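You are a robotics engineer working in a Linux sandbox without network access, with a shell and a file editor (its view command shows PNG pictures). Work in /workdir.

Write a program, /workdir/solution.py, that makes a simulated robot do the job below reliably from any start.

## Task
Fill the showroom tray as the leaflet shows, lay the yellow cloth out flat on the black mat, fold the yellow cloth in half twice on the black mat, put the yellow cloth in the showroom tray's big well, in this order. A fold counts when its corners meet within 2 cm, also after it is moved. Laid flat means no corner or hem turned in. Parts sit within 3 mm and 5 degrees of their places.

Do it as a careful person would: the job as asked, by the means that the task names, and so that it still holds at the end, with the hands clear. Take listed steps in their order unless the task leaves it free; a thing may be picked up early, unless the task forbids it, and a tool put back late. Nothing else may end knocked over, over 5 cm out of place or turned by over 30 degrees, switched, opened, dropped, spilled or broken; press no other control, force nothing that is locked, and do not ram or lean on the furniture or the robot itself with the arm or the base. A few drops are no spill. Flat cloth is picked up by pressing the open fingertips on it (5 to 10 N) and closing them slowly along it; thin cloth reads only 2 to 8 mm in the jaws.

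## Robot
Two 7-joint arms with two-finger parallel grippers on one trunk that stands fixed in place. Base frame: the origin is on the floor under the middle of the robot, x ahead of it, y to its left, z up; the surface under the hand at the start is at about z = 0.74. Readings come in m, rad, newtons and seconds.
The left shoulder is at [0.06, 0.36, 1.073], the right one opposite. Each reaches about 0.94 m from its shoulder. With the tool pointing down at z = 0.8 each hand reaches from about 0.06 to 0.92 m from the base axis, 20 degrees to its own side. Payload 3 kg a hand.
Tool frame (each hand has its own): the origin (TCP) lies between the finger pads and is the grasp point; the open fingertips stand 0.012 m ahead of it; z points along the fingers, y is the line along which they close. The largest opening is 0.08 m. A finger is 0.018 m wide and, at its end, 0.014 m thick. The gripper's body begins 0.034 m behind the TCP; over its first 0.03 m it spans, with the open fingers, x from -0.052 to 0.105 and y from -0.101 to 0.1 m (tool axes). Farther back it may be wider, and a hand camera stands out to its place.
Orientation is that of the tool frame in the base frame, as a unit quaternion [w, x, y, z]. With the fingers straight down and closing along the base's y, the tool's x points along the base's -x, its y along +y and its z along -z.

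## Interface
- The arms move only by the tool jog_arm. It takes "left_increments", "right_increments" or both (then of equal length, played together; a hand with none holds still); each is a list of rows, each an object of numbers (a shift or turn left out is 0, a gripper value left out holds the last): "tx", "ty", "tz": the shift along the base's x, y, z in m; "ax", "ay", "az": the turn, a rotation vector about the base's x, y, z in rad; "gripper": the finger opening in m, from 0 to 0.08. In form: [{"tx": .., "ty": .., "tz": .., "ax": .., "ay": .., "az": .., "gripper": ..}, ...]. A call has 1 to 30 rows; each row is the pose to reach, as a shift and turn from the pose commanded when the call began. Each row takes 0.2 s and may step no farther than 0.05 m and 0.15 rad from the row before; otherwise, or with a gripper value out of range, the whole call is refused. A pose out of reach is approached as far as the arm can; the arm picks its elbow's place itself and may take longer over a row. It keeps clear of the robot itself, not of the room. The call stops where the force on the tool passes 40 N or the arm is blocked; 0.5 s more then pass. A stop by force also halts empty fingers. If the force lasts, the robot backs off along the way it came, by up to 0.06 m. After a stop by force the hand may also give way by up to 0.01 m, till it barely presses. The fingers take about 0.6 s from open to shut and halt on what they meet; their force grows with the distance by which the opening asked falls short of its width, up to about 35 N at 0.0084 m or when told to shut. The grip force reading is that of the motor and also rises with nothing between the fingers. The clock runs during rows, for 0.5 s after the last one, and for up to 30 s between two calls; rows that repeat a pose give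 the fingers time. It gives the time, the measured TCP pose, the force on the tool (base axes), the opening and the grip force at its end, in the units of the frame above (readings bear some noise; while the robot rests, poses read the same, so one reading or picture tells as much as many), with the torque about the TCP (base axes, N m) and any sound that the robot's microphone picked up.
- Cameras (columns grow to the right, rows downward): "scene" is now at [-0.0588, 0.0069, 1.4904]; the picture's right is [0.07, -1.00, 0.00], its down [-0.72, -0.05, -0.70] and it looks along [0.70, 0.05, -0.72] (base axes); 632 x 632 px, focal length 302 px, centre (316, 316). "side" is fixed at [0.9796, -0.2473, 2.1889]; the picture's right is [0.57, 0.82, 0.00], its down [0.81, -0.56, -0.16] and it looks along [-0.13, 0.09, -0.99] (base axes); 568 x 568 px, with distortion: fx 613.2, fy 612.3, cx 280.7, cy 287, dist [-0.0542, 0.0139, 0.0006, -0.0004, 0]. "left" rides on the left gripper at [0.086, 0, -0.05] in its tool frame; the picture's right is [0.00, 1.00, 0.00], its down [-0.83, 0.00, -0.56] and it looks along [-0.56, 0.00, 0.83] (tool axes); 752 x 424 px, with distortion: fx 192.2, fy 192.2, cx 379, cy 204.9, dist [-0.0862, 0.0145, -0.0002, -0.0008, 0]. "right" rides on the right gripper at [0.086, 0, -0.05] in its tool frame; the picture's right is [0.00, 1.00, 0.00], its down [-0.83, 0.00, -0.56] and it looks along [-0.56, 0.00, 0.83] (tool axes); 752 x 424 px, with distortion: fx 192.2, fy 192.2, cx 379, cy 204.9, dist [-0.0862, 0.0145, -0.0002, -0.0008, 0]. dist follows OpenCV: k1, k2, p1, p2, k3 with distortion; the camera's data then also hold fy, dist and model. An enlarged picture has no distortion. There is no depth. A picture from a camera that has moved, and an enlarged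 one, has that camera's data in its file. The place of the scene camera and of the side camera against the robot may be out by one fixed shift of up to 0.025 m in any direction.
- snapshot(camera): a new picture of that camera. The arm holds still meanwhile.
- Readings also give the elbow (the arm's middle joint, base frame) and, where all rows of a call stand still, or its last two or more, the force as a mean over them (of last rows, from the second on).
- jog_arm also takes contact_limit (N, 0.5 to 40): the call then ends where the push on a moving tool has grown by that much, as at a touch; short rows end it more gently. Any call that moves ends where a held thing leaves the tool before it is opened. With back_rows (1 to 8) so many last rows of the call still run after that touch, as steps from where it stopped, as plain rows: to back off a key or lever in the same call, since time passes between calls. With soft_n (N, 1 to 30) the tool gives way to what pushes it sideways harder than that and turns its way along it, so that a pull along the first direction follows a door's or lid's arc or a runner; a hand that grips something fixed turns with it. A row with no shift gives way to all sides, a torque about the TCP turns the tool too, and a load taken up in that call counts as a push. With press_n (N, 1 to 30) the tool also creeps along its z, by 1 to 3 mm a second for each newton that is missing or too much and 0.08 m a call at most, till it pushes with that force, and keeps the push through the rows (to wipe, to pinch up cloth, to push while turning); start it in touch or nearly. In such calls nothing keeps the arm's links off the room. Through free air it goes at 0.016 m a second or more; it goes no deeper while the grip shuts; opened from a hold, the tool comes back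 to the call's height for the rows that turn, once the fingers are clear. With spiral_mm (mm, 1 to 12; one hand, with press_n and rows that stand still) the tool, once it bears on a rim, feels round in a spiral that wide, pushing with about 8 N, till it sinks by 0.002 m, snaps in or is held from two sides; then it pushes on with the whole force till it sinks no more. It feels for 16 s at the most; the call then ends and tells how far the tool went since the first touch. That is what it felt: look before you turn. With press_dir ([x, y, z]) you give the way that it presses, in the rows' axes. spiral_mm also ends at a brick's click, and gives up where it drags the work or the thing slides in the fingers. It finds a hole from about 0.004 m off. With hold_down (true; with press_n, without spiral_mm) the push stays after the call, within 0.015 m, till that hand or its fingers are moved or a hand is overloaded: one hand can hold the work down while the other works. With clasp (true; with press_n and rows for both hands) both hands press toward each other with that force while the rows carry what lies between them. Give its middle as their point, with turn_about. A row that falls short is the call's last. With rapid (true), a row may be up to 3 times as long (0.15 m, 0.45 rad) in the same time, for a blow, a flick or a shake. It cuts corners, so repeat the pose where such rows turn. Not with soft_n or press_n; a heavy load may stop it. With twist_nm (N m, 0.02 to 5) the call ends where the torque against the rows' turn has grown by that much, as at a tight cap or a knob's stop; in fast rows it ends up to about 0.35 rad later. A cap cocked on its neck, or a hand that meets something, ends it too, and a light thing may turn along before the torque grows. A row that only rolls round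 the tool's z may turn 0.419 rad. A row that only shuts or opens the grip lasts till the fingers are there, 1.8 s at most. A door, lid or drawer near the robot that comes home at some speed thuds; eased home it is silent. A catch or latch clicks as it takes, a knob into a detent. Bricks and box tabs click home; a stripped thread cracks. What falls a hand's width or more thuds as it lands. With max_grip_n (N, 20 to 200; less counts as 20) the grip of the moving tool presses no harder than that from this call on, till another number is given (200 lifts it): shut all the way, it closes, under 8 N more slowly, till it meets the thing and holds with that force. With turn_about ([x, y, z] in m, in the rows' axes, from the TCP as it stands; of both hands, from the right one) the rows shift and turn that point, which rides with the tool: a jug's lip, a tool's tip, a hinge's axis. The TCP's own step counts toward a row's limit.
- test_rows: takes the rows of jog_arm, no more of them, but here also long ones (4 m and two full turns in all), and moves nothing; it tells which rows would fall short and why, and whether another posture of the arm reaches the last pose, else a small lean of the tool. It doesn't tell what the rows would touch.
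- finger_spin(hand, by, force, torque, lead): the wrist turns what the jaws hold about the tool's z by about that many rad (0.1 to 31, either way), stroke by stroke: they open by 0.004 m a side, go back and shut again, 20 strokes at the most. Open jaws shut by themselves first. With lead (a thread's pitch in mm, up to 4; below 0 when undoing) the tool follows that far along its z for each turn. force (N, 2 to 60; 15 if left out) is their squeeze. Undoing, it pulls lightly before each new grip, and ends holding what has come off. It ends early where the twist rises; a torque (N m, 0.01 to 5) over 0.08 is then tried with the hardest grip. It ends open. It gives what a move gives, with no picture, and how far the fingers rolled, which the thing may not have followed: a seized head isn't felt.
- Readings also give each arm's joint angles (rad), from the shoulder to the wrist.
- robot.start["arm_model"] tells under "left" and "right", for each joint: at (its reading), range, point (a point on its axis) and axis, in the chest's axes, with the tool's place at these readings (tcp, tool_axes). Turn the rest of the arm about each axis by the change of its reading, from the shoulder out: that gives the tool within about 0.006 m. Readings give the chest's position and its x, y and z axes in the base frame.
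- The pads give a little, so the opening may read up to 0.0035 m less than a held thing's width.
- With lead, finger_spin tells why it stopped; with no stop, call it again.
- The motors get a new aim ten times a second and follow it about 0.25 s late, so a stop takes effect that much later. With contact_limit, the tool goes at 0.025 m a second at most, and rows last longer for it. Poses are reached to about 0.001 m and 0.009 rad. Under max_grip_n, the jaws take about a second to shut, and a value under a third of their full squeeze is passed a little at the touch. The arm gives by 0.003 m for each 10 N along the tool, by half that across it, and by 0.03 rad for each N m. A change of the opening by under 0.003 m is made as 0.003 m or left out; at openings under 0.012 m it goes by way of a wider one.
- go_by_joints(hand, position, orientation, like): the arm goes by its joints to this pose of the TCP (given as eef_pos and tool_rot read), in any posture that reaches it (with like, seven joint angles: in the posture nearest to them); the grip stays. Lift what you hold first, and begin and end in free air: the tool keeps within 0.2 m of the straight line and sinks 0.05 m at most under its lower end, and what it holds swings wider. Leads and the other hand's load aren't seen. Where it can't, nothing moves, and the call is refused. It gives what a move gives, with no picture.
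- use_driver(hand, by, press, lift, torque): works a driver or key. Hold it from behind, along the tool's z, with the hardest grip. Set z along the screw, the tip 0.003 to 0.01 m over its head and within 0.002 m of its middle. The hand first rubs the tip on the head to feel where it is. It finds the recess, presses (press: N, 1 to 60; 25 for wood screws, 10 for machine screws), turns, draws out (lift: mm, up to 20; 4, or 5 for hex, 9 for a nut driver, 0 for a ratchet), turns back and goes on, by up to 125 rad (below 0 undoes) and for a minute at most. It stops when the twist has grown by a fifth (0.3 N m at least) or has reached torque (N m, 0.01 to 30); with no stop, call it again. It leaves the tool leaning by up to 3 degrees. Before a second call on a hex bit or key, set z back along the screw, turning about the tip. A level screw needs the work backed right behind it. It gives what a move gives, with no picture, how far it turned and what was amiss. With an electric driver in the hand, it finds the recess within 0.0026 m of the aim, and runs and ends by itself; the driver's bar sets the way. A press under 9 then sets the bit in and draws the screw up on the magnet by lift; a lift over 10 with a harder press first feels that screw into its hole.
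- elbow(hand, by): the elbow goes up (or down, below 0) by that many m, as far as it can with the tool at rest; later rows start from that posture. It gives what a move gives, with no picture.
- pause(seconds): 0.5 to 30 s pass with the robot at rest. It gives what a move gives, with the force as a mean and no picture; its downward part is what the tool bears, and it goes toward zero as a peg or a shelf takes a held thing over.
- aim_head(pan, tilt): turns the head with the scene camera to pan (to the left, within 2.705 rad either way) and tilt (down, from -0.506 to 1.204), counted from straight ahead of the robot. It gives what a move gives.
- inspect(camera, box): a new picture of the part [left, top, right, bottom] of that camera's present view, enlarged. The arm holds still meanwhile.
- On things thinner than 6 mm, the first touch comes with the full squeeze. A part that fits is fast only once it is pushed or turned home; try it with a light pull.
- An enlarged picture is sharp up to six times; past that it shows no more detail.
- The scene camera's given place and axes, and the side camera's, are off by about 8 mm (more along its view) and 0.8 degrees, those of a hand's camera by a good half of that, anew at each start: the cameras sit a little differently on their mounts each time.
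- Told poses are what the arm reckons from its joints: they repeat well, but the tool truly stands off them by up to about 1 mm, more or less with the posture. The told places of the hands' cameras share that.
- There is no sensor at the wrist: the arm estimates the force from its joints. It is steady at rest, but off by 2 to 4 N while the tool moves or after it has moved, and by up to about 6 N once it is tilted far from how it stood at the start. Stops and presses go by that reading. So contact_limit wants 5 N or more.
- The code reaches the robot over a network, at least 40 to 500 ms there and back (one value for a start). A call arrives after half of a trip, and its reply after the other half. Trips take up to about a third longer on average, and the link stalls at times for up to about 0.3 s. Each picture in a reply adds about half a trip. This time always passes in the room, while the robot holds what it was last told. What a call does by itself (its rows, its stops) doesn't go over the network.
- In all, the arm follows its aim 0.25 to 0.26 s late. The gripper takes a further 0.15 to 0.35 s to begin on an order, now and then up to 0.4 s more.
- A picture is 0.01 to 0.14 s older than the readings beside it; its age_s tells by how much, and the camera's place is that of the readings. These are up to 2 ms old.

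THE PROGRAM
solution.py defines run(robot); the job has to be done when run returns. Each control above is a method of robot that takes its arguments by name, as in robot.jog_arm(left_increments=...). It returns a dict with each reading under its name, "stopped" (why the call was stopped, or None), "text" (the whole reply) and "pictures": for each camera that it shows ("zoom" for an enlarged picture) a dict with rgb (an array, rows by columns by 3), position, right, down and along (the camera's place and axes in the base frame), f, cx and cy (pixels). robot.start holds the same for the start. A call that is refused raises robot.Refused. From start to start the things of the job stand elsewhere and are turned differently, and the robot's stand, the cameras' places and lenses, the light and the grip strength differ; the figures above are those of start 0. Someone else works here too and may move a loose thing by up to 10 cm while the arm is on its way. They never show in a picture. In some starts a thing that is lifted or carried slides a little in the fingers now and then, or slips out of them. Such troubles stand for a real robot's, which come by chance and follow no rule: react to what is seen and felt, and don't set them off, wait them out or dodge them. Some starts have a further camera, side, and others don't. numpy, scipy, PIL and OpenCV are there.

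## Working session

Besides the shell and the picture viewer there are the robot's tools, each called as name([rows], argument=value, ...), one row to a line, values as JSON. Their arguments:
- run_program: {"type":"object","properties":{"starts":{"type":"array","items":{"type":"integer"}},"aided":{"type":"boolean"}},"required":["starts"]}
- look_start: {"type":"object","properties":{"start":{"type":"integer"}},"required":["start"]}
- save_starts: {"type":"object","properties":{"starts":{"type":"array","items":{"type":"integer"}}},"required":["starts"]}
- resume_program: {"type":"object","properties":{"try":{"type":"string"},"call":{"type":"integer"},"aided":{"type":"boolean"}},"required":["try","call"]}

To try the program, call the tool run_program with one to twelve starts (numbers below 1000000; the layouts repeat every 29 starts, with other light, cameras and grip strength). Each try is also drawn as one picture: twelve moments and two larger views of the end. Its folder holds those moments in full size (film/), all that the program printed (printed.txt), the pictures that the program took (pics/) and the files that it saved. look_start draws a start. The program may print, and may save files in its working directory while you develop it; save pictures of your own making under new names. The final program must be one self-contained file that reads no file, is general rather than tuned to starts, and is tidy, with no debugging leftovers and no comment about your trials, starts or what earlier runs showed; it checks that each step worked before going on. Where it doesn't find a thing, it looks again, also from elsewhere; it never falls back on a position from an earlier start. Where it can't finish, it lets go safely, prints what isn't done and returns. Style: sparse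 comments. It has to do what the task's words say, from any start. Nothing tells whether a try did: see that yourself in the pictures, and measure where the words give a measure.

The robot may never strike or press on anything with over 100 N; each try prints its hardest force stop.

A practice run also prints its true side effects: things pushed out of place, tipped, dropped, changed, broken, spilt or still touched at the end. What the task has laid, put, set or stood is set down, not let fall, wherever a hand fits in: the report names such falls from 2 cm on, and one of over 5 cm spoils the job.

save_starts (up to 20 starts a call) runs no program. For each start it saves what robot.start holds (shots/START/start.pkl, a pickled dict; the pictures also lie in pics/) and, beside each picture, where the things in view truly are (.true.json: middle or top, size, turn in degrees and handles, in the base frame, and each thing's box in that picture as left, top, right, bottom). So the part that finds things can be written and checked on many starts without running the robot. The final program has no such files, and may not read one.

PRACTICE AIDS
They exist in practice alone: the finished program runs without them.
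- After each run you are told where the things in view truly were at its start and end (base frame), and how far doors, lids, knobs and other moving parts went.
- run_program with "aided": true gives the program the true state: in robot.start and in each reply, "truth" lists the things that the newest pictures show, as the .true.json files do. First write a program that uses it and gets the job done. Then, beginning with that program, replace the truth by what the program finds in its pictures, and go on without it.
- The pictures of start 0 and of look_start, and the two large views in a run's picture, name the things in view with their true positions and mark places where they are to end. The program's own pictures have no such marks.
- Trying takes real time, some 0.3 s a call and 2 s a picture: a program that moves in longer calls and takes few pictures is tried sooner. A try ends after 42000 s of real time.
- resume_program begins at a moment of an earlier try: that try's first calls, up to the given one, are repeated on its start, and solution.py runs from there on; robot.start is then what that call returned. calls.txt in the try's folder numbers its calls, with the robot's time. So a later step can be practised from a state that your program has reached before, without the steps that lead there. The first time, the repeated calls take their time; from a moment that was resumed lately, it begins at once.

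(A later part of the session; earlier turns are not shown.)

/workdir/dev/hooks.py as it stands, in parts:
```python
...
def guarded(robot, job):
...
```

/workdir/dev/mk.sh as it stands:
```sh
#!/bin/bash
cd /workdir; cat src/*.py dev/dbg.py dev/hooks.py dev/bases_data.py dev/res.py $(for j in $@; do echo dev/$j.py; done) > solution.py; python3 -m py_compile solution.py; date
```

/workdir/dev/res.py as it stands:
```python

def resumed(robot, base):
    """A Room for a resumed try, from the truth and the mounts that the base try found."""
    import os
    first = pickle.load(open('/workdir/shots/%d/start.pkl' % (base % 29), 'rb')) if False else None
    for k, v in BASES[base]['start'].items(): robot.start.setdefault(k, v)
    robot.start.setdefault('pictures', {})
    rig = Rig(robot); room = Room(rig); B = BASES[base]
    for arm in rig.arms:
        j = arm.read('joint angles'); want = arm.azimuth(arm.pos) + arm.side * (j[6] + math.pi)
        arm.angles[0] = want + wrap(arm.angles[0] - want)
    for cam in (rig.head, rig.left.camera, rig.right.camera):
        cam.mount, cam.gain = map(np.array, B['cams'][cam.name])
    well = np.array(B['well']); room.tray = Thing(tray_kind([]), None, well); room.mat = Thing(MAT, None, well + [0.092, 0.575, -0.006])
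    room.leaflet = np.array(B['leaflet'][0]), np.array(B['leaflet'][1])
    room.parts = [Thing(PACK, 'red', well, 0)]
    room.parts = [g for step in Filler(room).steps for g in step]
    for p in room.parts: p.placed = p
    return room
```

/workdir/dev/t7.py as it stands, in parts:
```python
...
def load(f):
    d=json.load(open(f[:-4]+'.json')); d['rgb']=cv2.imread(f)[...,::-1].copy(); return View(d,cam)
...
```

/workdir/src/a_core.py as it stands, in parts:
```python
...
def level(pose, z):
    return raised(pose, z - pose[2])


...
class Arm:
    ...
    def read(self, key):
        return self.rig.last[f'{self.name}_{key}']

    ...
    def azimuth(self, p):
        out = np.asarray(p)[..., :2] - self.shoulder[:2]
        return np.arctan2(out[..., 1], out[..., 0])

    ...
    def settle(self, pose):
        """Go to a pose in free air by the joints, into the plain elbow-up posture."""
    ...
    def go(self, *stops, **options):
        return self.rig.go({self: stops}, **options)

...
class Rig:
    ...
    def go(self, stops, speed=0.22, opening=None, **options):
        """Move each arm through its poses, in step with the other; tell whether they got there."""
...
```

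```bash
cd /workdir && for f in runs/*/log.txt; do grep -E -A3 "MOVE .* pitch [-0-9.]+ 1\.[0-9]+ ->" $f | cut -c1-170 | sed "s|^|$(echo $f | cut -d/ -f2) |"; done | grep -v -- "--$" | tail -70 | cut -c1-190
```

```text
020_start62 172 MOVE right red strap pack [ 0.6274 -0.1395] yaw -2.0 pitch -0.2 1.3707963267948966 -> [ 0.577  -0.3884  0.8021 -0.0548]
020_start62 179   moved [0.0045 0.0011 0.    ]
020_start62 179 MOVE right red strap pack [ 0.6319 -0.1384] yaw -2.0 pitch -0.2 1.3707963267948966 -> [ 0.577  -0.3884  0.8021 -0.0548]
020_start62 200   hand: shift [-0.2  0.2  0.3] err [0.  0.5 0.1] yaw 1 tilt 0/0 s0.75 w 0.0372 TRUE slide [ 0. -1. -0.]
020_start62 202   lowered red strap pack [0.0004 0.0003 0.0003] [-0.9, 2.6, 0.8]
020_start62 205   down: [0.9 0.4] err [-0.1  0.6  0.1] yaw 0 tilt 0/0 s0.82 true-goal [ 1.  -0.3 -0.1] 86.0
020_start64 134 MOVE right green strap pack [ 0.819  -0.2111] yaw -2.7 pitch -0.2 1.3707963267948966 -> [ 0.5767 -0.3853  0.8021 -0.0486]
020_start64 142   gone bottle 0.74549437
020_start64 154 MOVE right green strap pack [ 0.8198 -0.2106] yaw -2.7 pitch -0.2 1.3707963267948966 -> [ 0.5767 -0.3853  0.8021 -0.0486]
020_start64 181   hand: shift [-0.4  0.2  0. ] err [-0.4 -0.4  0.5] yaw -0 tilt 0/0 s0.78 w 0.0372 TRUE slide [ 0.  0. -1.]
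020_start64 184   lowered green strap pack [0.0002 0.0002 0.0004] [-1.4, 0.6, 4.7]
020_start64 187   down: [0.5 0.2] err [ 0.1 -0.4  0.1] yaw 0 tilt 0/0 s0.84 true-goal [ 0.3  0.6 -0.1] 87.0
020_start64 187 MOVE right bottle [ 0.7592 -0.138 ] yaw -3.9 pitch -0.35 1.2207963267948965 -> [ 0.5797 -0.3292  0.8181 -0.4435]
020_start64    [191.5] right hand out of reach, approached as far as the arm can: row 11 (row 11: joint 5, 6 at its end (1 is at the shoulder); short by 0.006 m and 0.07 rad)
020_start64 192   no way True
020_start64 192 MOVE right bottle [ 0.7592 -0.138 ] yaw -3.9 pitch -0.35 1.2207963267948965 -> [ 0.5797 -0.3292  0.8181 -0.4435]
020_start64    [193.1] right hand out of reach, approached as far as the arm can: row 1 (row 1: joint 5, 6 at its end (1 is at the shoulder); short by 0.007 m and 0.087 rad)
020_start64 193   no way True
020_start64 193 MOVE right bottle [ 0.7592 -0.138 ] yaw -3.9 pitch -0.35 1.2207963267948965 -> [ 0.5797 -0.3292  0.8181 -0.4435]
020_start64    [194.8] right hand out of reach, approached as far as the arm can: row 1 (row 1: joint 5, 6 at its end (1 is at the shoulder); short by 0.007 m and 0.087 rad)
020_start64 195   no way True
020_start64 195 MOVE right bottle [ 0.7592 -0.138 ] yaw -3.9 pitch -0.35 1.2207963267948965 -> [ 0.5797 -0.3292  0.8181 -0.4435]
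020_start64    [196.4] right hand out of reach, approached as far as the arm can: row 1 (row 1: joint 5, 6 at its end (1 is at the shoulder); short by 0.008 m and 0.105 rad)
020_start64 196   no way True
020_start80 150 MOVE left purple strap pack [0.732  0.0057] yaw 1.8 pitch -0.35 1.2207963267948965 -> [ 0.7059  0.0322  0.7939 -0.772 ]
020_start80 171   hand: shift [-1.   0.1  1.1] err [ 0.7 -1.4  0.2] yaw 0 tilt 1/1 s0.67 w 0.0372 TRUE slide [-0.  1. -2.]
020_start80    [172.3] left hand out of reach, approached as far as the arm can: row 2 (row 2: joint 2, 5 at its end (1 is at the shoulder); short by 0.011 m and 0.017 rad)
020_start80 172   lowered purple strap pack [0.0002 0.0006 0.0452] [-0.1, 3.6, 0.3]
020_start80 191 MOVE right purple strap pack [0.6796 0.0633] yaw -3.9 pitch -0.35 1.2207963267948965 -> [ 0.5769 -0.2796  0.8019 -0.3508]
020_start80 218   hand: shift [-0.2 -0.1 -2. ] err [ 0.4 -0.2  0.2] yaw -179 tilt 0/0 s0.76 w 0.0372 TRUE slide [-2.  1.  0.]
020_start80 223   lowered purple strap pack [-0.0003  0.0002 -0.0001] [0.6, 0.0, 0.4]
020_start80 225   down: [0.8 0.1] err [-0.2 -0.5 -0.1] yaw 180 tilt 0/0 s0.76 true-goal [-0.5  0.7  0.1] 70.0
048_start116 480 MOVE right bottle [ 0.5486 -0.1457] yaw -2.6 pitch -0.35 1.2207963267948965 -> [ 0.5803 -0.2797  0.8187  0.1531]
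048_start116    [507.0] right hand out of reach, approached as far as the arm can: row 9 (row 9: joint 5 at its end (1 is at the shoulder); short by 0.0 m and 0.052 rad)
048_start116 509   carry failed bottle 0.0182 None
048_start116 522 MOVE right purple strap pack [ 0.6395 -0.3337] yaw -0.0 pitch 0.0 0.0 -> [ 0.6384 -0.2792  0.8007  0.    ]
082_start155 166 MOVE right orange strap pack [ 0.6201 -0.2087] yaw -3.1 pitch -0.19999999999999996 1.370796486954375 -> [ 0.5774 -0.1785  0.802  -0.1677]
082_start155 197   hand: shift [-1.2  0.1  0.3] err [ 0.3  0.1 -0.9] yaw 180 tilt 0/1 s0.79 w 0.0372 TRUE slide [-0. -0. -0.]
082_start155    [201.3] stopped in row 7 (right hand): the force on the tool changed by as much as was asked; the commanded pose now lies on the row's line, as far along as the tool g
082_start155 201   lowered orange strap pack [0.0003 0.0008 0.0008] [0. 0.]
097_start165 510 MOVE right orange strap pack [ 0.6452 -0.1383] yaw -2.5 pitch -0.20000000000000007 1.370796504372672 -> [ 0.578  -0.2289  0.8022 -0.2571]
097_start165 534   hand: shift [0.7 0.1 0.1] err [0.9 0.1 0.5] yaw 0 tilt 1/0 s0.78 w 0.0374 TRUE slide [-1. -0.  0.]
097_start165 539   lowered orange strap pack [-0.0004 -0.0006  0.0003] [0. 0.]
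097_start165 542   down: [0.6 0.1] err [1.2 0.3 0.2] yaw 0 tilt 0/0 s0.71 true-goal [-1.8 -0.6 -0.2] 75.0
106_start185 276 MOVE right green strap pack [ 0.6355 -0.1241] yaw -2.8 pitch -0.20000000000000007 1.3707963563547851 -> [ 0.5766 -0.3346  0.8016  0.0489]
106_start185 301   hand: shift [-0.7 -0.5  0.9] err [ 0.2 -0.3  0.3] yaw -180 tilt 0/0 s0.75 w 0.0367 TRUE slide [ 0.  1. -1.]
106_start185 305   lowered green strap pack [0.0001 0.     0.001 ] [0. 0.]
106_start185 308   down: [1.2 0.3] err [ 0.7  0.2 -0.4] yaw -180 tilt 0/0 s0.77 true-goal [0.4 0.3 0.4] -87.0
106_start185 454 MOVE right green strap pack [ 0.655 -0.084] yaw -2.7 pitch -0.19999999999999998 1.370796299813084 -> [ 0.5766 -0.3346  0.8016  0.0489]
106_start185 479   hand: shift [-0.9  0.1  0.8] err [-0.3  0.1 -0.1] yaw 180 tilt 0/0 s0.78 w 0.037 TRUE slide [ 1. -0. -1.]
106_start185    [483.1] stopped in row 7 (right hand): the force on the tool changed by as much as was asked; the commanded pose now lies on the row's line, as far along as the tool g
106_start185 483   lowered green strap pack [ 0.0002 -0.0009  0.0015] [0. 0.]
```

```bash
cd /workdir && sed -n 140,465p src/b_see.py
```

```text
class Thing:
    def __init__(self, kind, colour, pos, yaw=0.0):
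        self.kind, self.colour = kind, colour
        self.pos, self.rot = np.array(pos, float), rot_z(yaw)
        self.support = self.sunk = 0.0
        self.placed = self.button_known = False

    def __str__(self):
        return f'{self.colour} {self.kind.name}' if self.colour in ORDER else self.kind.name

    @property
    def yaw(self):
        return heading(self.rot[:, 0])

    @property
    def fallen(self):
        return self.rot[2, 2] < 0.98

    @property
    def lowest(self):
        return self.world(self.kind.bodies[0])[:, 2].min()

    def rest(self, rot, floor):
        """Turn the thing and put it on a floor of this height."""
        self.rot = rot
        self.pos[2] += floor - self.lowest
        return self

    def world(self, points):
        return self.pos + np.asarray(points) @ self.rot.T


def finger(opening, side):
    inner = opening / 2
    return np.array([[x * half, side * (inner + y), z] for x in (-1, 1) for z, half, near, far in
                     ((TIP, 0.009, 0, 0.014), (-0.008, 0.0105, 0, 0.018), (-0.034, 0.0105, 0.004, 0.028))
                     for y in (near, far)])


PALM = cube([-0.009, 0, -0.08], [0.043, 0.101, 0.046])
LENS = cube([0.068, 0, -0.06], [0.037, 0.028, 0.026])


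def paint(mask, view, points, grow=0):
    hull = cv2.convexHull(np.clip(view.project(points), -4000, 4000).round().astype(np.int32))
    cv2.fillConvexPoly(mask, hull, 1)
    if grow:
        cv2.polylines(mask, [hull], True, 1, 2 * grow)


def hand_mask(view):
    """The pixels that the grippers hide."""
    if 'hands' not in view.tints:
        mask = np.zeros(view.rgb.shape[:2], np.uint8)
        for name, (pos, rot, width) in view.hands.items():
            if name == view.camera.name:
                pieces = [cube([-0.012, 0, -0.058], [0.04, 0.101, 0.026])]
            else:
                pieces = [PALM, LENS, cube([0, 0, -0.22], [0.07, 0.07, 0.12])]
            for piece in pieces + [finger(width, 1), finger(width, -1)]:
                points = pos + piece @ rot.T
                depth = (points - view.eye) @ view.pose()[1][:, 2]
                if depth.min() > 0:
                    paint(mask, view, points, math.ceil(0.0008 * view.focal[0] / max(depth.mean(), 0.06)))
        view.tints['hands'] = mask
    return view.tints['hands']


def hidden_mask(view, thing, others):
    mask = hand_mask(view).copy()
    far = norm((thing.pos - view.eye)[:2])
    for other in others:
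        if other is not thing and (norm((other.pos - view.eye)[:2]) < far or other.pos[2] > thing.pos[2] + 0.015):
            for body in other.kind.bodies:
                paint(mask, view, other.world(body), 2)
    return mask


# ---------------------------------------------------------------- fitting shapes to pictures

def find_edges(view, thing, others, reach):
    """Points on the thing's outlines, their normals, and how many pixels off the picture shows them."""
    hidden, found = hidden_mask(view, thing, others), []
    for corners, colour, sense, covers in thing.kind.edges:
        mask = hidden.copy()
        for cover in covers:
            paint(mask, view, thing.world(cover), 1)
        points = thing.world(corners)
        depth = (points.mean(0) - view.eye) @ view.pose()[1][:, 2]
        pixels = view.project(points)
        if depth < 0.03 or not view.sees(pixels).any():
            continue
        scale = view.focal[0] / depth
        hull = cv2.convexHull(pixels.astype(np.float32), returnPoints=False)[:, 0]
        loop = np.r_[hull, hull[0]]
        sides = np.diff(pixels[loop], axis=0)
        run = np.r_[0, np.cumsum(np.linalg.norm(sides, axis=1))]
        steps = np.arange(0.5, run[-1], max(2.0, 0.002 * scale))
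        side = np.searchsorted(run, steps) - 1
        points = np.stack([np.interp(steps, run, points[loop, k]) for k in range(3)], -1)
        normals = np.c_[sides[side, 1], -sides[side, 0]] / np.diff(run)[side, None]
        pixels = view.project(points)
        spots = np.clip(pixels.round().astype(int), 0, view.size - 1)
        open_ = view.sees(pixels, 3) & (mask[spots[:, 1], spots[:, 0]] == 0) & (points[:, 2] > thing.sunk)
        if not open_.any():
            continue
        points, normals, pixels = points[open_], normals[open_], pixels[open_]
        span, flank = math.ceil(max(reach * scale, 2.5)), int(np.clip(0.0007 * scale, 2, 5))
        offsets = np.arange(-span - flank, span + flank + 1)
        lines = sample(tint(view, colour or thing.colour), pixels[:, None] + offsets[:, None] * normals[:, None])
        weights = np.r_[np.linspace(0.6, 1, flank), 0, -np.linspace(1, 0.6, flank)]
        drop = sense * ndimage.correlate1d(lines, weights / weights[:flank].sum(), axis=1)[:, flank:-flank]
        best = np.argmax(drop * (1 - 0.4 * np.linspace(-1, 1, 2 * span + 1) ** 2), axis=1)
        inner, rows = np.clip(best, 1, 2 * span - 1), np.arange(len(best))
        a, b, c = drop[rows, inner - 1], drop[rows, inner], drop[rows, inner + 1]
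        miss = inner - span + np.clip(0.5 * (a - c) / np.minimum(a - 2 * b + c, -1e-6), -1, 1)
        found.append((points, normals, miss, ramp(b, 0.12, 0.35) * (best == inner), np.full(len(miss), scale)))
    return [np.concatenate(column) for column in zip(*found)]


ON_TABLE = np.array([0.02, 0.02, 3e-5, 1e-4, 1e-4, 0.3])
UPRIGHT = np.array([0.02, 0.02, 0.01, 1e-4, 1e-4, 0.3])
LOOSE = np.array([0.02, 0.02, 0.015, 0.3, 0.3, 0.3])
FIXED = np.full(6, 1e-4)


def fit(things, views, others=(), play=ON_TABLE, frame=np.eye(3), cameras=(), reaches=(0.005, 0.003, 0.002, 0.001)):
    """Move the things, and the mounts of these cameras, till their outlines match the pictures."""
    spreads = [play * [1, 1, 1, 1, 1, 1e-3 if t.kind.round and not t.fallen else 1] for t in things]
    spreads += [[0.005] * 3 + [0.01] * 3 if camera.arm else [0.015] * 3 + [0.02] * 3 for camera in cameras]
    spread = np.concatenate(spreads)
    state = np.r_[np.zeros(6 * len(things)), *(camera.mount for camera in cameras)]
    for reach in reaches:
        normal, pull = np.diag(spread ** -2.0), -state / spread ** 2
        for k, thing in enumerate(things):
            seen = agreed = 0.0
            for view in views:
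                edges = find_edges(view, thing, others, reach)
                if not edges:
                    continue
                points, normals, miss, weight, scale = edges
                here = view.project(points)
                slope = np.stack([((view.project(points + 1e-4 * axis) - here) * normals).sum(1) / 1e-4
                                  for axis in np.eye(3)], -1)
                rows = np.zeros((len(miss), len(state)))
                rows[:, 6 * k:6 * k + 6] = np.c_[slope @ frame, np.cross(points - thing.pos, slope) @ frame]
                if view.camera in cameras:
                    j, (eye, axes) = len(things) + cameras.index(view.camera), view.pose()
                    rows[:, 6 * j:6 * j + 6] = -np.c_[slope @ axes, np.cross(points - eye, slope) @ axes]
                sigma = 0.7 + 0.0003 * scale
                seen += len(miss)
                agreed += (weight * (np.abs(miss) < 1.5 * sigma)).sum()
                weight = weight / (1 + (miss / np.maximum(0.6 * reach * scale, sigma)) ** 2) / sigma ** 2
                weight *= min(1, 16 / len(miss))
                normal += rows.T @ (rows * weight[:, None])
                pull += rows.T @ (miss * weight)
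            thing.support = agreed / (seen + 15)
        step = np.linalg.solve(normal, pull)
        state += step
        for thing, change in zip(things, step.reshape(-1, 6)):
            thing.pos = thing.pos + frame @ change[:3]
            thing.rot = rot_vec(frame @ change[3:]) @ thing.rot
        for camera, mount in zip(cameras, state.reshape(-1, 6)[len(things):]):
            camera.mount = mount.copy()
            for view in views:
                view.tints.pop('hands', None)


def find_tray(view, table, kind):
    """The tray, from the row of four coloured pockets."""
    spots = {}
    for colour in ORDER:
        count, _, stats, centres = cv2.connectedComponentsWithStats((tint(view, colour) > 0.5).astype(np.uint8))
        centres = centres[1:][stats[1:, cv2.CC_STAT_AREA] >= 12]
        if not len(centres):
            return None
        spots[colour] = view.on_plane(centres, table + TRAY_FLOOR)[:, :2]
    trays = []
    for red, green in itertools.product(spots['red'], spots['green']):
        between = [np.linalg.norm(spots[ORDER[k]] - (red + (green - red) * k / 3), axis=1).min() for k in (1, 2)]
        if abs(norm(green - red) - 0.186) < 0.02 and max(between) < 0.008:
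            yaw = heading(green - red) - math.pi / 2
            origin = at((red + green) / 2, table + TRAY_FLOOR) - rot_z(yaw) @ at((POCKETS['red'] + POCKETS['green']) / 2, 0)
            trays.append(Thing(kind, None, origin, yaw))
            fit(trays[-1:], [view], play=UPRIGHT, reaches=(0.008, 0.005, 0.003, 0.002, 0.001))
    return max((tray for tray in trays if tray.support > 0.5), key=lambda tray: tray.support, default=None)


def mesh(low, high, cell):
    return np.stack(np.meshgrid(*(np.arange(a, b, cell) for a, b in zip(low, high)), indexing='ij'), -1)


def find_mat(views, tray, table):
    """The dark square beside the tray."""
    cell = 0.005
    grid = mesh(tray.pos[:2] + [-0.3, 0.1], tray.pos[:2] + [0.5, 1.0], cell)
    plan = sample(tint(views[0], 'dark'), views[0].project(np.dstack([grid, np.full(grid.shape[:2], table)])))
    gap = rim_distance(np.stack(np.mgrid[-42:43, -42:43], -1) * cell @ tray.rot[:2, :2], MAT.half, 0)
    inside, around = (gap < 0) & (gap > -0.025), (gap > 0) & (gap < 0.025)
    score = cv2.filter2D(plan, -1, inside / inside.sum() - around / around.sum())
    mat = Thing(MAT, None, at(grid[np.unravel_index(np.argmax(score), score.shape)], table + 0.002), tray.yaw)
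    fit([mat], views, reaches=(0.015, 0.01, 0.006, 0.004, 0.003))
    return mat if mat.support > 0.4 else None


def postures(choices, middle):
    rots = [(rot_z(yaw) @ rot_vec(tip), z) for tip, turns, z in choices for yaw in turns]
    return [(middle - z * rot[:2, 2], rot) for rot, z in rots]


def best_fit(guesses, views, others, play=ON_TABLE, frame=np.eye(3)):
    for thing in guesses:
        reaches = (0.014, 0.009, 0.005, 0.003, 0.002, 0.001)[2 * (not thing.kind.tall):]
        fit([thing], views, others, play, frame, reaches=reaches)
        if thing.support > 0.72:
            break
    return max(guesses, key=lambda thing: thing.support)


def find_parts(kind, colour, views, floor, box, others=(), count=1):
    """The best supported upright things of that kind and colour within the box (low and high corner)."""
    cell = 0.0015
    grid = mesh(box[0] - 0.03, box[1] + 0.03, cell)
    heights = {PACK: (0.006, 0.03, 0.058), BOTTLE: (0.006, 0.05)}.get(kind, (2 * kind.half[2] - 0.001,))
    total, seen = np.zeros(grid.shape[:2]), np.zeros(grid.shape[:2])
    for view, height in itertools.product(views, heights):
        pixels = view.project(np.dstack([grid, floor(grid) + height]))
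        shown = view.sees(pixels) & (sample(hand_mask(view), pixels) == 0)
        total += sample(tint(view, colour), pixels) * shown
        seen += shown
    plan = (total / np.maximum(seen, len(heights))).astype(np.float32)
    offsets = (np.stack(np.mgrid[-22:23, -22:23], -1) * cell)
    yaws = [0.0] if kind.round else np.arange(0, math.pi, math.pi / 18)
    scores = []
    for yaw in yaws:
        gap = rim_distance(offsets @ rot_z(yaw)[:2, :2], kind.half, kind.radius)
        inside = (gap < 0) & (gap > (-0.003 if kind is WATCH else -1))
        around = (gap > 0.002) & (gap < 0.007) | (gap < -0.005) & ~inside
        scores.append(cv2.filter2D(plan, -1, inside / inside.sum() - (0.5 if kind.tall else 1) * around / around.sum()))
    score = np.max(scores, axis=0)
    score[(grid < box[0]).any(-1) | (grid > box[1]).any(-1)] = 0
    for other in others:
        score[np.linalg.norm(grid - other.pos[:2], axis=-1) < 0.02] = 0
    found = []
    for _ in range(count + 2):
        peak = np.unravel_index(np.argmax(score), score.shape)
        if score[peak] < 0.08:
            break
        near = np.linalg.norm(grid - grid[peak], axis=-1)
        guesses = [(grid[peak], rot_z(yaws[np.argmax([s[peak] for s in scores])]))]
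        middle = np.average(grid, axis=(0, 1), weights=plan ** 2 * (near < 0.06))
        guesses += postures(POSTURES.get(kind, []), middle)
        thing = best_fit([Thing(kind, colour, at(xy, 0)).rest(rot, floor(xy)) for xy, rot in guesses], views, others)
        thing.rest(thing.rot, floor(thing.pos[:2]))
        if kind.tall and thing.support < 0.65 and (plan * (near < 0.06)).sum() * cell ** 2 > 0.0005:
            guesses = [(thing.pos, thing.rot)] + guesses + postures(LEANS[kind], middle)
            leaning = best_fit([Thing(kind, colour, at(xy, 0)).rest(rot, floor(xy[:2]) + 0.01) for xy, rot in guesses],
                               views, others, LOOSE)
            if leaning.support > thing.support + 0.12 and leaning.lowest > floor(leaning.pos[:2]) - 0.012:
                thing = leaning
        score[near < 0.02] = 0
        if thing.support > 0.4 and all(norm(thing.pos - t.pos) > 0.02 for t in found):
            found.append(thing)
        if sum(t.support > 0.65 for t in found) >= count:
            break
    return sorted(found, key=lambda t: -t.support)[:count]


def label_up(views, pack):
    """Turn a fallen pack's frame so that its z points to the end with the white strip."""
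    strip, vote = lattice((-0.004, 0.004), [0.011], np.linspace(0.014, 0.024, 6)), 0.0
    for view, face in itertools.product(views, (-1, 1)):
        pixels = view.project(pack.world([strip * [1, face, end] for end in (1, -1)]))
        facing = face * unit(view.eye - pack.pos) @ pack.rot[:, 1]
        if facing > 0.15 and view.sees(pixels).all() and not sample(hand_mask(view), pixels).any():
            vote += facing * np.diff(sample(tint(view, pack.colour), pixels).mean(1))[0]
    if vote + 0.01 * pack.rot[2, 2] < 0:
        pack.rot = pack.rot @ rot_vec([math.pi, 0, 0])


def calibrate(camera, views, parts, floor):
    """Find a camera's mount error from parts whose places are known."""
    packs = [part for part in parts if part.kind is PACK]
    shifts = [pack.pos - seen.pos for pack in packs for seen in
              find_parts(PACK, pack.colour, views[:1], floor, (pack.pos[:2] - 0.06, pack.pos[:2] + 0.06))]
    if shifts:
        camera.mount[:3] += np.median(shifts, axis=0) @ views[0].told_rot
    copies = [copy.copy(part) for part in parts]
    for used in (views[:1], views):
        fit(copies, used, copies, play=FIXED, cameras=[camera], reaches=(0.01, 0.007, 0.005, 0.003, 0.002, 0.001))
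    return np.percentile([part.support for part in copies], 75) > 0.5


def button_side(view, watch, others):
    """+1 if the watch head's button is on its +x side, -1 if opposite, 0 if this view doesn't tell."""
    side = 1 if (view.eye - watch.pos) @ watch.rot[:, 0] > 0 else -1
    spot = np.array([[0, y, z] for y in (-0.001, 0, 0.001) for z in (-0.0012, -0.0004, 0.0004)])
    pixels = view.project(watch.world([(spot + [0.016, y, 0]) * [side, side, 1] for y in (0.007, -0.007, -0.001)]))
    if not view.sees(pixels, 2).all() or sample(hidden_mask(view, watch, others), pixels).any():
        return 0
    button, *plain = sample(tint(view, watch.colour), pixels).mean(1)
    if min(plain) < 0.4:
        return 0
    return side if button < 0.5 * min(plain) else -side if button > 0.8 * min(plain) else 0


def find_leaflet(views, tray, table):
    """A point on the leaning leaflet behind the tray and its normal, from where two views agree."""
    greys = [cv2.GaussianBlur(view.rgb.mean(-1).astype(np.float32), (0, 0), 0.008 * view.focal[0]) for view in views]
    across, up = np.meshgrid(np.linspace(-0.1, 0.16, 50), np.linspace(0.02, 0.2, 30))

    def plane(p):
        return at(tray.world([p[0], 0, 0]), table), rot_z(tray.yaw + p[1]) @ rot_vec([0, p[2], 0])

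    def discord(p):
        foot, axes = plane(p)
        pixels = [view.project(foot + across[..., None] * axes[:, 1] + up[..., None] * axes[:, 2]) for view in views]
        shown = np.all([view.sees(px) & (sample(hand_mask(view), px) == 0) for view, px in zip(views, pixels)], axis=0)
        if shown.sum() < 400:
            return 0.0
        return -np.corrcoef([sample(grey, px)[shown] for grey, px in zip(greys, pixels)])[0, 1]

    guess = min(itertools.product(np.arange(0.26, 0.42, 0.01), np.arange(-0.24, 0.25, 0.06), (0.35, 0.5)), key=discord)
    best = optimize.minimize(discord, guess, method='Nelder-Mead')
    foot, axes = plane(best.x)
    return (foot, -axes[:, 0]) if best.fun < -0.8 else None
```

```bash
cd /workdir && awk '$1+0>=240 && $1+0<=380 || /^ +\[/' runs/106_start185/log.txt | grep -v "as much as" | cut -c1-200 | head -40; grep -E " (30[5-9]|31[0-9]|32[0-9])\.[0-9] s" runs/106_start185/calls.txt | tr '\n' ';'
```

```text
   [232.6] stopped in row 18 (right hand): the held thing left the tool; the commanded pose is now the measured one
249 MOVE right green strap pack [ 0.5833 -0.2654] yaw -1.6 pitch 0.0 0.43475127757543675 -> [ 0.6387 -0.1224  0.7606 -2.7523]
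268   hand: shift [-2.2 -0.3  0.9] err [-0.1 -0.4 -0.7] yaw 179 tilt 90/91 s0.75 w 0.0366 TRUE slide [ 2.  1. -1.]
273   lowered green strap pack [0.0006 0.0003 0.0016] [0. 0.]
276   down: [1.1 0.1] err [-0.5 -0.1 -0.4] yaw 179 tilt 90/90 s0.88 true-goal [1.6 0.2 0.4] 113.0
276 MOVE right green strap pack [ 0.6355 -0.1241] yaw -2.8 pitch -0.20000000000000007 1.3707963563547851 -> [ 0.5766 -0.3346  0.8016  0.0489]
301   hand: shift [-0.7 -0.5  0.9] err [ 0.2 -0.3  0.3] yaw -180 tilt 0/0 s0.75 w 0.0367 TRUE slide [ 0.  1. -1.]
305   lowered green strap pack [0.0001 0.     0.001 ] [0. 0.]
308   down: [1.2 0.3] err [ 0.7  0.2 -0.4] yaw -180 tilt 0/0 s0.77 true-goal [0.4 0.3 0.4] -87.0
308 MOVE right charger [ 0.6666 -0.0512] yaw -1.0 pitch 0.2 0.2 -> [ 0.8464 -0.4244  0.7671 -0.789 ]
   [310.4] right hand out of reach, approached as far as the arm can: row 1 (row 1: joint 5 at its end (1 is at the shoulder); short by 0.017 m and 0.0 rad)
321   gone orange watch head 0.8235294
328 MOVE right charger [ 0.6662 -0.0527] yaw -1.0 pitch 0.2 0.2 -> [ 0.8464 -0.4244  0.7671 -0.789 ]
344   hand: shift [-0.5  0.4  1.3] err [-0.4  0.5 -1.3] yaw 0 tilt 0/1 s0.76 w 0.0324 TRUE slide [ 0. -1. -0.]
348   lowered charger [-0.0003  0.0006 -0.0001] [0. 0.]
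352   down: [0.6 0. ] err [-0.3  0.   0.1] yaw 0 tilt 0/0 s0.75 true-goal [-0.2  0.3 -0.1] -107.0
368 MOVE right orange watch head [ 0.5483 -0.1702] yaw 0.6 pitch 0.0 0.0 -> [ 0.7693 -0.406   0.7648 -0.0036]
377   gone green strap pack 0.8712121
   [412.0] stopped in row 8 (right hand): the held thing left the tool; the commanded pose is now the measured one
   [488.4] right hand out of reach, approached as far as the arm can: row 1 (row 1: joint 5 at its end (1 is at the shoulder); short by 0.017 m and 0.0 rad)
   [643.9] stopped in row 3 (left hand): the held thing left the tool; the commanded pose is now the measured one
   [670.7] stopped in row 5 (right hand): the held thing left the tool; the commanded pose is now the measured one
159 306.7 s jog_arm;160 308.1 s jog_arm;161 308.3 s inspect;162 310.4 s jog_arm;163 317.6 s go_by_joints;164 321.3 s jog_arm;165 321.6 s snapshot;166 322.1 s inspect;167 322.5 s inspect;168 324.4 s jog_arm;169 326.0 s jog_arm;170 326.3 s inspect;171 327.9 s jog_arm;172 328.2 s inspect;
```

```bash
cd /workdir && python3 - <<'E'
import pickle,numpy as np
s=pickle.load(open('shots/0/start.pkl','rb'))
m=s['arm_model']['right']
for k in ('at','range','point','axis'): print(k,np.round(m[k],3).tolist())
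E
cat dev/m_tray.py; cat dev/hooks.py | head -80
```

```text
at [0.128, 0.061, 0.084, 1.964, -0.006, 1.117, 0.213]
range [[-2.862, 2.862], [-1.728, 1.728], [-2.862, 2.862], [0.105, 3.037], [-2.862, 2.862], [-0.576, 3.124], [-3.648, 2.077]]
point [[0.06, -0.36, 0.0], [0.06, -0.36, 0.0], [0.079, -0.358, 0.315], [0.16, -0.34, 0.31], [0.532, -0.26, 0.216], [0.532, -0.26, 0.216], [0.618, -0.241, 0.109]]
axis [[0.0, 0.0, 1.0], [-0.127, 0.992, 0.0], [0.06, 0.008, 0.998], [-0.21, 0.978, 0.005], [0.878, 0.191, -0.438], [-0.212, 0.977, 0.0], [-0.0, 0.0, -1.0]]

def job(robot):
    room = Room(Rig(robot))
    room.find_tray(); print('tray', room.tray.pos, room.tray.yaw, room.tray.support, room.rig.right.camera.mount * 1000, robot.t)
    room.find_leaflet(); print('leaflet', room.leaflet, robot.t)
    print('missing', room.survey(STOCK), robot.t)
    room.calibrate(); print('mounts', room.rig.left.camera.mount * 1000, room.rig.head.mount * 1000, robot.t)
    room.find_mat(); print('mat', room.mat.pos, room.mat.yaw, room.mat.support)
    Filler(room).fill()
    print('FILLED')
def run(robot): guarded(robot, job)

VIEWS = []; SPY = []
def _hook(name):
    plain = getattr(Camera, name)
    def f(self, *a, **k):
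        v = plain(self, *a, **k)
        import inspect as _i
        VIEWS.append((_i.stack()[1].function + '/' + _i.stack()[2].function + '@%.0f' % SPY[0].t, pack_view(v, SPY[0].things)))
        return v
    setattr(Camera, name, f)
_hook('snap'); _hook('zoom')
def true_of(part):
    c = [t for t in SPY[0].things if t['name'].endswith(part.kind.name) and (part.colour not in ORDER or t['name'].startswith(part.colour))]
    return min(c, key=lambda t: norm(np.array(t['centre']) - part.pos)) if c else None
def vs(part):
    t = true_of(part)
    if not t: return 'no truth s%.2f' % part.support
    return 'err %s yaw %.0f tilt %.0f/%s s%.2f' % (np.round((part.pos - t['centre']) * 1000, 1), 0 if part.kind.round else math.degrees(wrap(part.yaw - math.radians(t['yaw']))), math.degrees(math.acos(min(1, part.rot[2, 2]))), t.get('tilt'), part.support)
def note(tag, *a):
    t = '%.0f' % SPY[0].t
    if tag == 'move':
        m = a[0]
        print(t, 'MOVE', m.arm.name, m.part, m.part.pos[:2], 'yaw %.1f' % m.hands[0][1][3], 'pitch', m.hands[0][1][4], m.hands[1][1][4], '->', m.hands[1][1][:4])
    elif tag == 'in hand':
        print(t, '  hand: shift', np.round((a[1].pos - a[0].pos) @ a[2].rot * 1000, 1), vs(a[1]), 'w', a[2].width, 'TRUE slide', true_of(a[0]) and np.round((true_of(a[0])['centre'] - a[0].pos) * 1000))
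    elif tag == 'tray':
        w = [x for x in SPY[0].things if 'well' in x['name']]
        print(t, '  TRAY seen-old', np.round((a[0].pos - a[1].pos) * 1000, 1), 'yaw', round(a[0].yaw, 4), round(a[1].yaw, 4), 's%.2f' % a[0].support, 'seen-true', w and np.round((a[0].pos - w[0]['top']) * 1000, 1))
    elif tag == 'check':
        print(t, '  check', a[0], np.round(np.array(mismatch(*a)) * [1000, 57], 1), vs(a[0]))
    elif tag == 'set down':
        tr = true_of(a[0])
        print(t, '  down:', np.round(np.array(a[2]) * [1000, 57], 1), vs(a[0]), 'true-goal', tr and np.round((tr['centre'] - a[1].pos) * 1000, 1), tr and tr['yaw'])
    else:
        print(t, ' ', tag, *a)
def guarded(robot, job):
    import sys, traceback
    robot = Spy(robot); SPY.append(robot); out = sys.stdout; sys.stdout = open('log.txt', 'w', buffering=1); end = 'ok'
    try:
        end = job(robot)
    except Exception as e:
        traceback.print_exc(file=sys.stdout); end = repr(e)[:200]
    sys.stdout = out; print(end)
    pickle.dump(VIEWS, open('views.pkl', 'wb'))
SHOTS = []
def shot(tag, room, c=None):
    c = room.mat.pos * [1, 0.5, 1] + [0, 0, 0.08] if c is None else c
    v = room.rig.head.zoom(cube(c, [0.2, 0.3, 0.14])); im = v.rgb[..., ::-1].copy()
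    cv2.putText(im, '%s %.0f' % (tag, SPY[0].t), (5, 30), 0, 1.0, (0, 0, 255), 2); SHOTS.append(im); sheet()
    print('%.0f' % SPY[0].t, tag, np.round(SPY[0].own() * 1000).astype(int).tolist(), SPY[0].cloth['lies_open'], 'w', [a.width for a in room.rig.arms])
def top(tag, o, v=None):
    v = v or LAST[0]; c = o.middle; g = mesh(c - 0.22, c + 0.22, 0.0007)[::-1, ::-1]
    im = sample(v.rgb, v.project(np.dstack([g, np.full(g.shape[:2], 0.744)])))[..., ::-1].copy()
    f = lambda p: (int((c[1] + 0.22 - p[1]) / 0.0007), int((c[0] + 0.22 - p[0]) / 0.0007))
    for t in o.tips: cv2.line(im, f(t.pos), f(t.pos - 0.015 * t.inward), (0, 0, 255), 2); cv2.putText(im, '%.0f' % (t.merit * 10), f(t.pos - 0.025 * t.inward), 0, 0.7, (0, 0, 255), 2)
    for k, p in enumerate(SPY[0].own()): cv2.circle(im, f(p), 7, (255, 0, 0), 2)
    cv2.putText(im, '%s %.0f%%' % (tag, 100 * o.area / 0.0729), (5, 30), 0, 1.0, (0, 0, 255), 2); SHOTS.append(im); sheet()
LAST = [None]
_oi = Outline.__init__
def _oi2(self, view, *a, **k): LAST[0] = view; _oi(self, view, *a, **k)
Outline.__init__ = _oi2
def sheet(w=250, cols=6):
    ims = []
    for i in SHOTS:
        k = w / max(i.shape[:2]); i = cv2.resize(i, None, fx=k, fy=k, interpolation=cv2.INTER_AREA)[:w, :w]
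        ims.append(cv2.copyMakeBorder(i, 0, w - i.shape[0], 0, w - i.shape[1], 0))
    ims += [0 * ims[0]] * (-len(ims) % cols)
    cv2.imwrite('sheet.png', np.vstack([np.hstack(ims[k:k + cols]) for k in range(0, len(ims), cols)]))
```

```bash
cd /workdir && cat > dev/hp.py <<'E'

def job(robot):
    rig = Rig(robot); arm = rig.right
    rig.left.go(np.r_[0.6, 0.55, 1.0, rig.left.angles])
    for spot in ((0.577, -0.335), (0.577, -0.18), (0.7, -0.15)):
        for turn in (0, 0.5, 0.9, -0.3):
            arm.settle(np.array([0.66, -0.15, 0.98, -2.7, 0, 0])); arm.go(np.array([0.66, -0.15, 0.92, -2.7, -0.2, 0]))
            end = np.r_[spot, 0.92, arm.azimuth(spot) - turn, 1.37, 0]; out = []
            for p in (end, level(end, 0.895), level(end, 0.98)):
                out += [arm.go(p, speed=0.1), np.round(np.array(arm.read('joint angles'))[[2, 4, 5, 6]], 1)]
            print(spot, turn, *out, np.round(arm.read('elbow'), 2))
            arm.go(level(arm.pose, 1.05))
    return 'done'
def run(robot): guarded(robot, job)
E
dev/mk.sh hp
```

```text
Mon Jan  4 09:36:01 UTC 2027
```

run_program(starts=[185], aided=true)

```text
start 185: the program ran to its end; ended at 199 s after 81 calls; force stops 0; side effects: none; picture: runs/110_start185/film.png
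truly, at the start (base frame, m): small cleaner bottle middle [0.755, -0.072, 0.78], turned 15.0 degrees; round watch charger middle [0.652, -0.127, 0.746], turned -147.0 degrees; green watch head middle [0.679, -0.202, 0.745], turned -105.0 degrees; green strap pack middle [0.595, -0.06, 0.772], turned 173.0 degrees; round watch charger middle [0.847, -0.204, 0.746], turned 52.0 degrees; purple watch head middle [0.848, -0.031, 0.745], turned -30.0 degrees; purple strap pack middle [0.683, 0.022, 0.772], turned -103.0 degrees; round watch charger middle [0.667, -0.052, 0.746], turned -122.0 degrees; orange watch head middle [0.596, -0.201, 0.745], turned -43.0 degrees; orange strap pack middle [0.821, -0.129, 0.772], turned -135.0 degrees; round watch charger middle [0.736, 0.004, 0.746], turned -23.0 degrees; red watch head middle [0.596, 0.019, 0.745], turned 115.0 degrees; red strap pack middle [0.881, -0.145, 0.772], turned 171.0 degrees; yellow cloth middle [0.765, 0.223, 0.76], its own corners [[0.766, 0.321, 0.743], [0.743, 0.246, 0.743], [0.748, 0.087, 0.743], [0.702, 0.25, 0.746]], 27% lying open; black mat top [0.73, 0.24, 0.742], turned -90.0 degrees; showroom tray's big well top [0.638, -0.335, 0.748], turned -90.0 degrees
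truly, at the end (base frame, m): small cleaner bottle middle [0.755, -0.072, 0.78], turned 15.0 degrees; round watch charger middle [0.652, -0.127, 0.746], turned -147.0 degrees; green watch head middle [0.679, -0.202, 0.745], turned -105.0 degrees; green strap pack middle [0.595, -0.06, 0.772], turned 173.0 degrees; round watch charger middle [0.847, -0.204, 0.746], turned 52.0 degrees; purple watch head middle [0.848, -0.031, 0.745], turned -30.0 degrees; purple strap pack middle [0.683, 0.022, 0.772], turned -103.0 degrees; round watch charger middle [0.667, -0.052, 0.746], turned -122.0 degrees; orange watch head middle [0.596, -0.201, 0.745], turned -43.0 degrees; orange strap pack middle [0.821, -0.129, 0.772], turned -135.0 degrees; round watch charger middle [0.736, 0.004, 0.746], turned -23.0 degrees; red watch head middle [0.596, 0.019, 0.745], turned 115.0 degrees; red strap pack middle [0.881, -0.145, 0.772], turned 171.0 degrees; yellow cloth middle [0.765, 0.223, 0.76], its own corners [[0.766, 0.321, 0.743], [0.743, 0.246, 0.743], [0.748, 0.087, 0.743], [0.702, 0.25, 0.746]], 27% lying open; black mat top [0.73, 0.24, 0.742], turned -90.0 degrees; showroom tray's big well top [0.638, -0.335, 0.748], turned -90.0 degrees
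done
```

```bash
cd /workdir; cut -c1-200 runs/110_start185/log.txt
```

```text
   [13.1] right hand out of reach, approached as far as the arm can: row 1 (row 1: joint 5 at its end (1 is at the shoulder); short by 0.005 m and 0.07 rad)
   [14.1] right hand out of reach, approached as far as the arm can: row 1 (row 1: joint 5 at its end (1 is at the shoulder); short by 0.013 m and 0.087 rad)
   [15.5] right hand out of reach, approached as far as the arm can: row 1 (row 1: joint 5 at its end (1 is at the shoulder); short by 0.008 m and 0.035 rad)
(0.577, -0.335) 0 False [ 0.  -2.9  0.9 -0.1] False [ 0.  -2.9  0.9 -0.1] False [-0.5 -2.9  0.9 -0.1] [ 0.17 -0.33  1.38]
(0.577, -0.335) 0.5 True [ 0.  -2.3  1.1 -0.3] True [ 0.  -2.4  1.1 -0.2] True [-0.  -2.3  1.  -0.4] [ 0.13 -0.34  1.39]
(0.577, -0.335) 0.9 True [ 0.1 -1.8  1.3 -0.4] True [ 0.1 -1.8  1.3 -0.4] True [ 0.1 -1.8  1.2 -0.6] [ 0.17 -0.32  1.38]
   [61.0] right hand out of reach, approached as far as the arm can: row 2 (row 2: joint 5 at its end (1 is at the shoulder); short by 0.004 m and 0.07 rad)
   [62.0] right hand out of reach, approached as far as the arm can: row 1 (row 1: joint 5 at its end (1 is at the shoulder); short by 0.007 m and 0.087 rad)
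   [62.9] right hand out of reach, approached as far as the arm can: row 1 (row 1: joint 5 at its end (1 is at the shoulder); short by 0.013 m and 0.087 rad)
(0.577, -0.335) -0.3 False [ 0.  -2.9  0.7 -0.2] False [ 0.  -2.9  0.7 -0.2] False [ 0.  -2.9  0.7 -0.2] [ 0.18 -0.35  1.38]
   [78.4] right hand out of reach, approached as far as the arm can: row 4 (row 4: joint 5 at its end (1 is at the shoulder); short by 0.003 m and 0.087 rad)
   [79.3] right hand out of reach, approached as far as the arm can: row 1 (row 1: joint 5 at its end (1 is at the shoulder); short by 0.008 m and 0.052 rad)
   [80.3] right hand out of reach, approached as far as the arm can: row 1 (row 1: joint 5 at its end (1 is at the shoulder); short by 0.008 m and 0.035 rad)
(0.577, -0.18) 0 False [-0.  -2.9  0.8 -0.1] False [-0.2 -2.9  0.8 -0.1] False [-0.2 -2.9  0.8 -0.1] [ 0.18 -0.3   1.37]
(0.577, -0.18) 0.5 True [ 0.1 -2.4  1.1 -0.3] True [ 0.1 -2.4  1.1 -0.3] True [ 0.1 -2.3  1.  -0.4] [ 0.15 -0.31  1.38]
(0.577, -0.18) 0.9 True [ 0.1 -1.8  1.3 -0.5] True [ 0.1 -1.9  1.3 -0.4] True [ 0.1 -1.8  1.2 -0.6] [ 0.17 -0.29  1.37]
   [127.3] right hand out of reach, approached as far as the arm can: row 5 (row 5: joint 5 at its end (1 is at the shoulder); short by 0.002 m and 0.087 rad)
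   [128.3] right hand out of reach, approached as far as the arm can: row 1 (row 1: joint 5 at its end (1 is at the shoulder); short by 0.006 m and 0.087 rad)
   [129.3] right hand out of reach, approached as far as the arm can: row 1 (row 1: joint 5 at its end (1 is at the shoulder); short by 0.011 m and 0.087 rad)
(0.577, -0.18) -0.3 False [ 0.4 -2.9  0.7 -0.2] False [ 0.6 -2.8  0.7 -0.3] False [ 0.8 -2.9  0.7 -0.3] [ 0.2  -0.36  1.37]
   [145.2] right hand out of reach, approached as far as the arm can: row 4 (row 4: joint 5 at its end (1 is at the shoulder); short by 0.001 m and 0.087 rad)
   [146.1] right hand out of reach, approached as far as the arm can: row 1 (row 1: joint 5 at its end (1 is at the shoulder); short by 0.012 m and 0.087 rad)
   [147.1] right hand out of reach, approached as far as the arm can: row 1 (row 1: joint 5 at its end (1 is at the shoulder); short by 0.009 m and 0.035 rad)
(0.7, -0.15) 0 False [ 0.2 -2.9  0.7 -0.2] False [ 0.3 -2.9  0.7 -0.3] False [ 0.4 -2.9  0.7 -0.4] [ 0.27 -0.34  1.32]
(0.7, -0.15) 0.5 True [-0.  -2.4  0.9 -0.4] True [-0.  -2.4  1.  -0.4] True [-0.  -2.3  0.8 -0.5] [ 0.23 -0.28  1.34]
(0.7, -0.15) 0.9 True [-0.  -1.8  1.1 -0.6] True [-0.  -1.8  1.1 -0.6] True [-0.  -1.8  1.1 -0.7] [ 0.24 -0.25  1.32]
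   [195.2] right hand out of reach, approached as far as the arm can: row 5 (row 5: joint 5 at its end (1 is at the shoulder); short by 0.001 m and 0.122 rad)
   [196.4] right hand out of reach, approached as far as the arm can: row 1 (row 1: joint 5 at its end (1 is at the shoulder); short by 0.005 m and 0.07 rad)
   [197.4] right hand out of reach, approached as far as the arm can: row 1 (row 1: joint 5 at its end (1 is at the shoulder); short by 0.011 m and 0.07 rad)
(0.7, -0.15) -0.3 False [ 1.  -2.9  0.6 -0.8] False [ 1.2 -2.9  0.7 -1.1] False [ 1.2 -2.9  0.7 -1.2] [ 0.3  -0.54  1.2 ]
```

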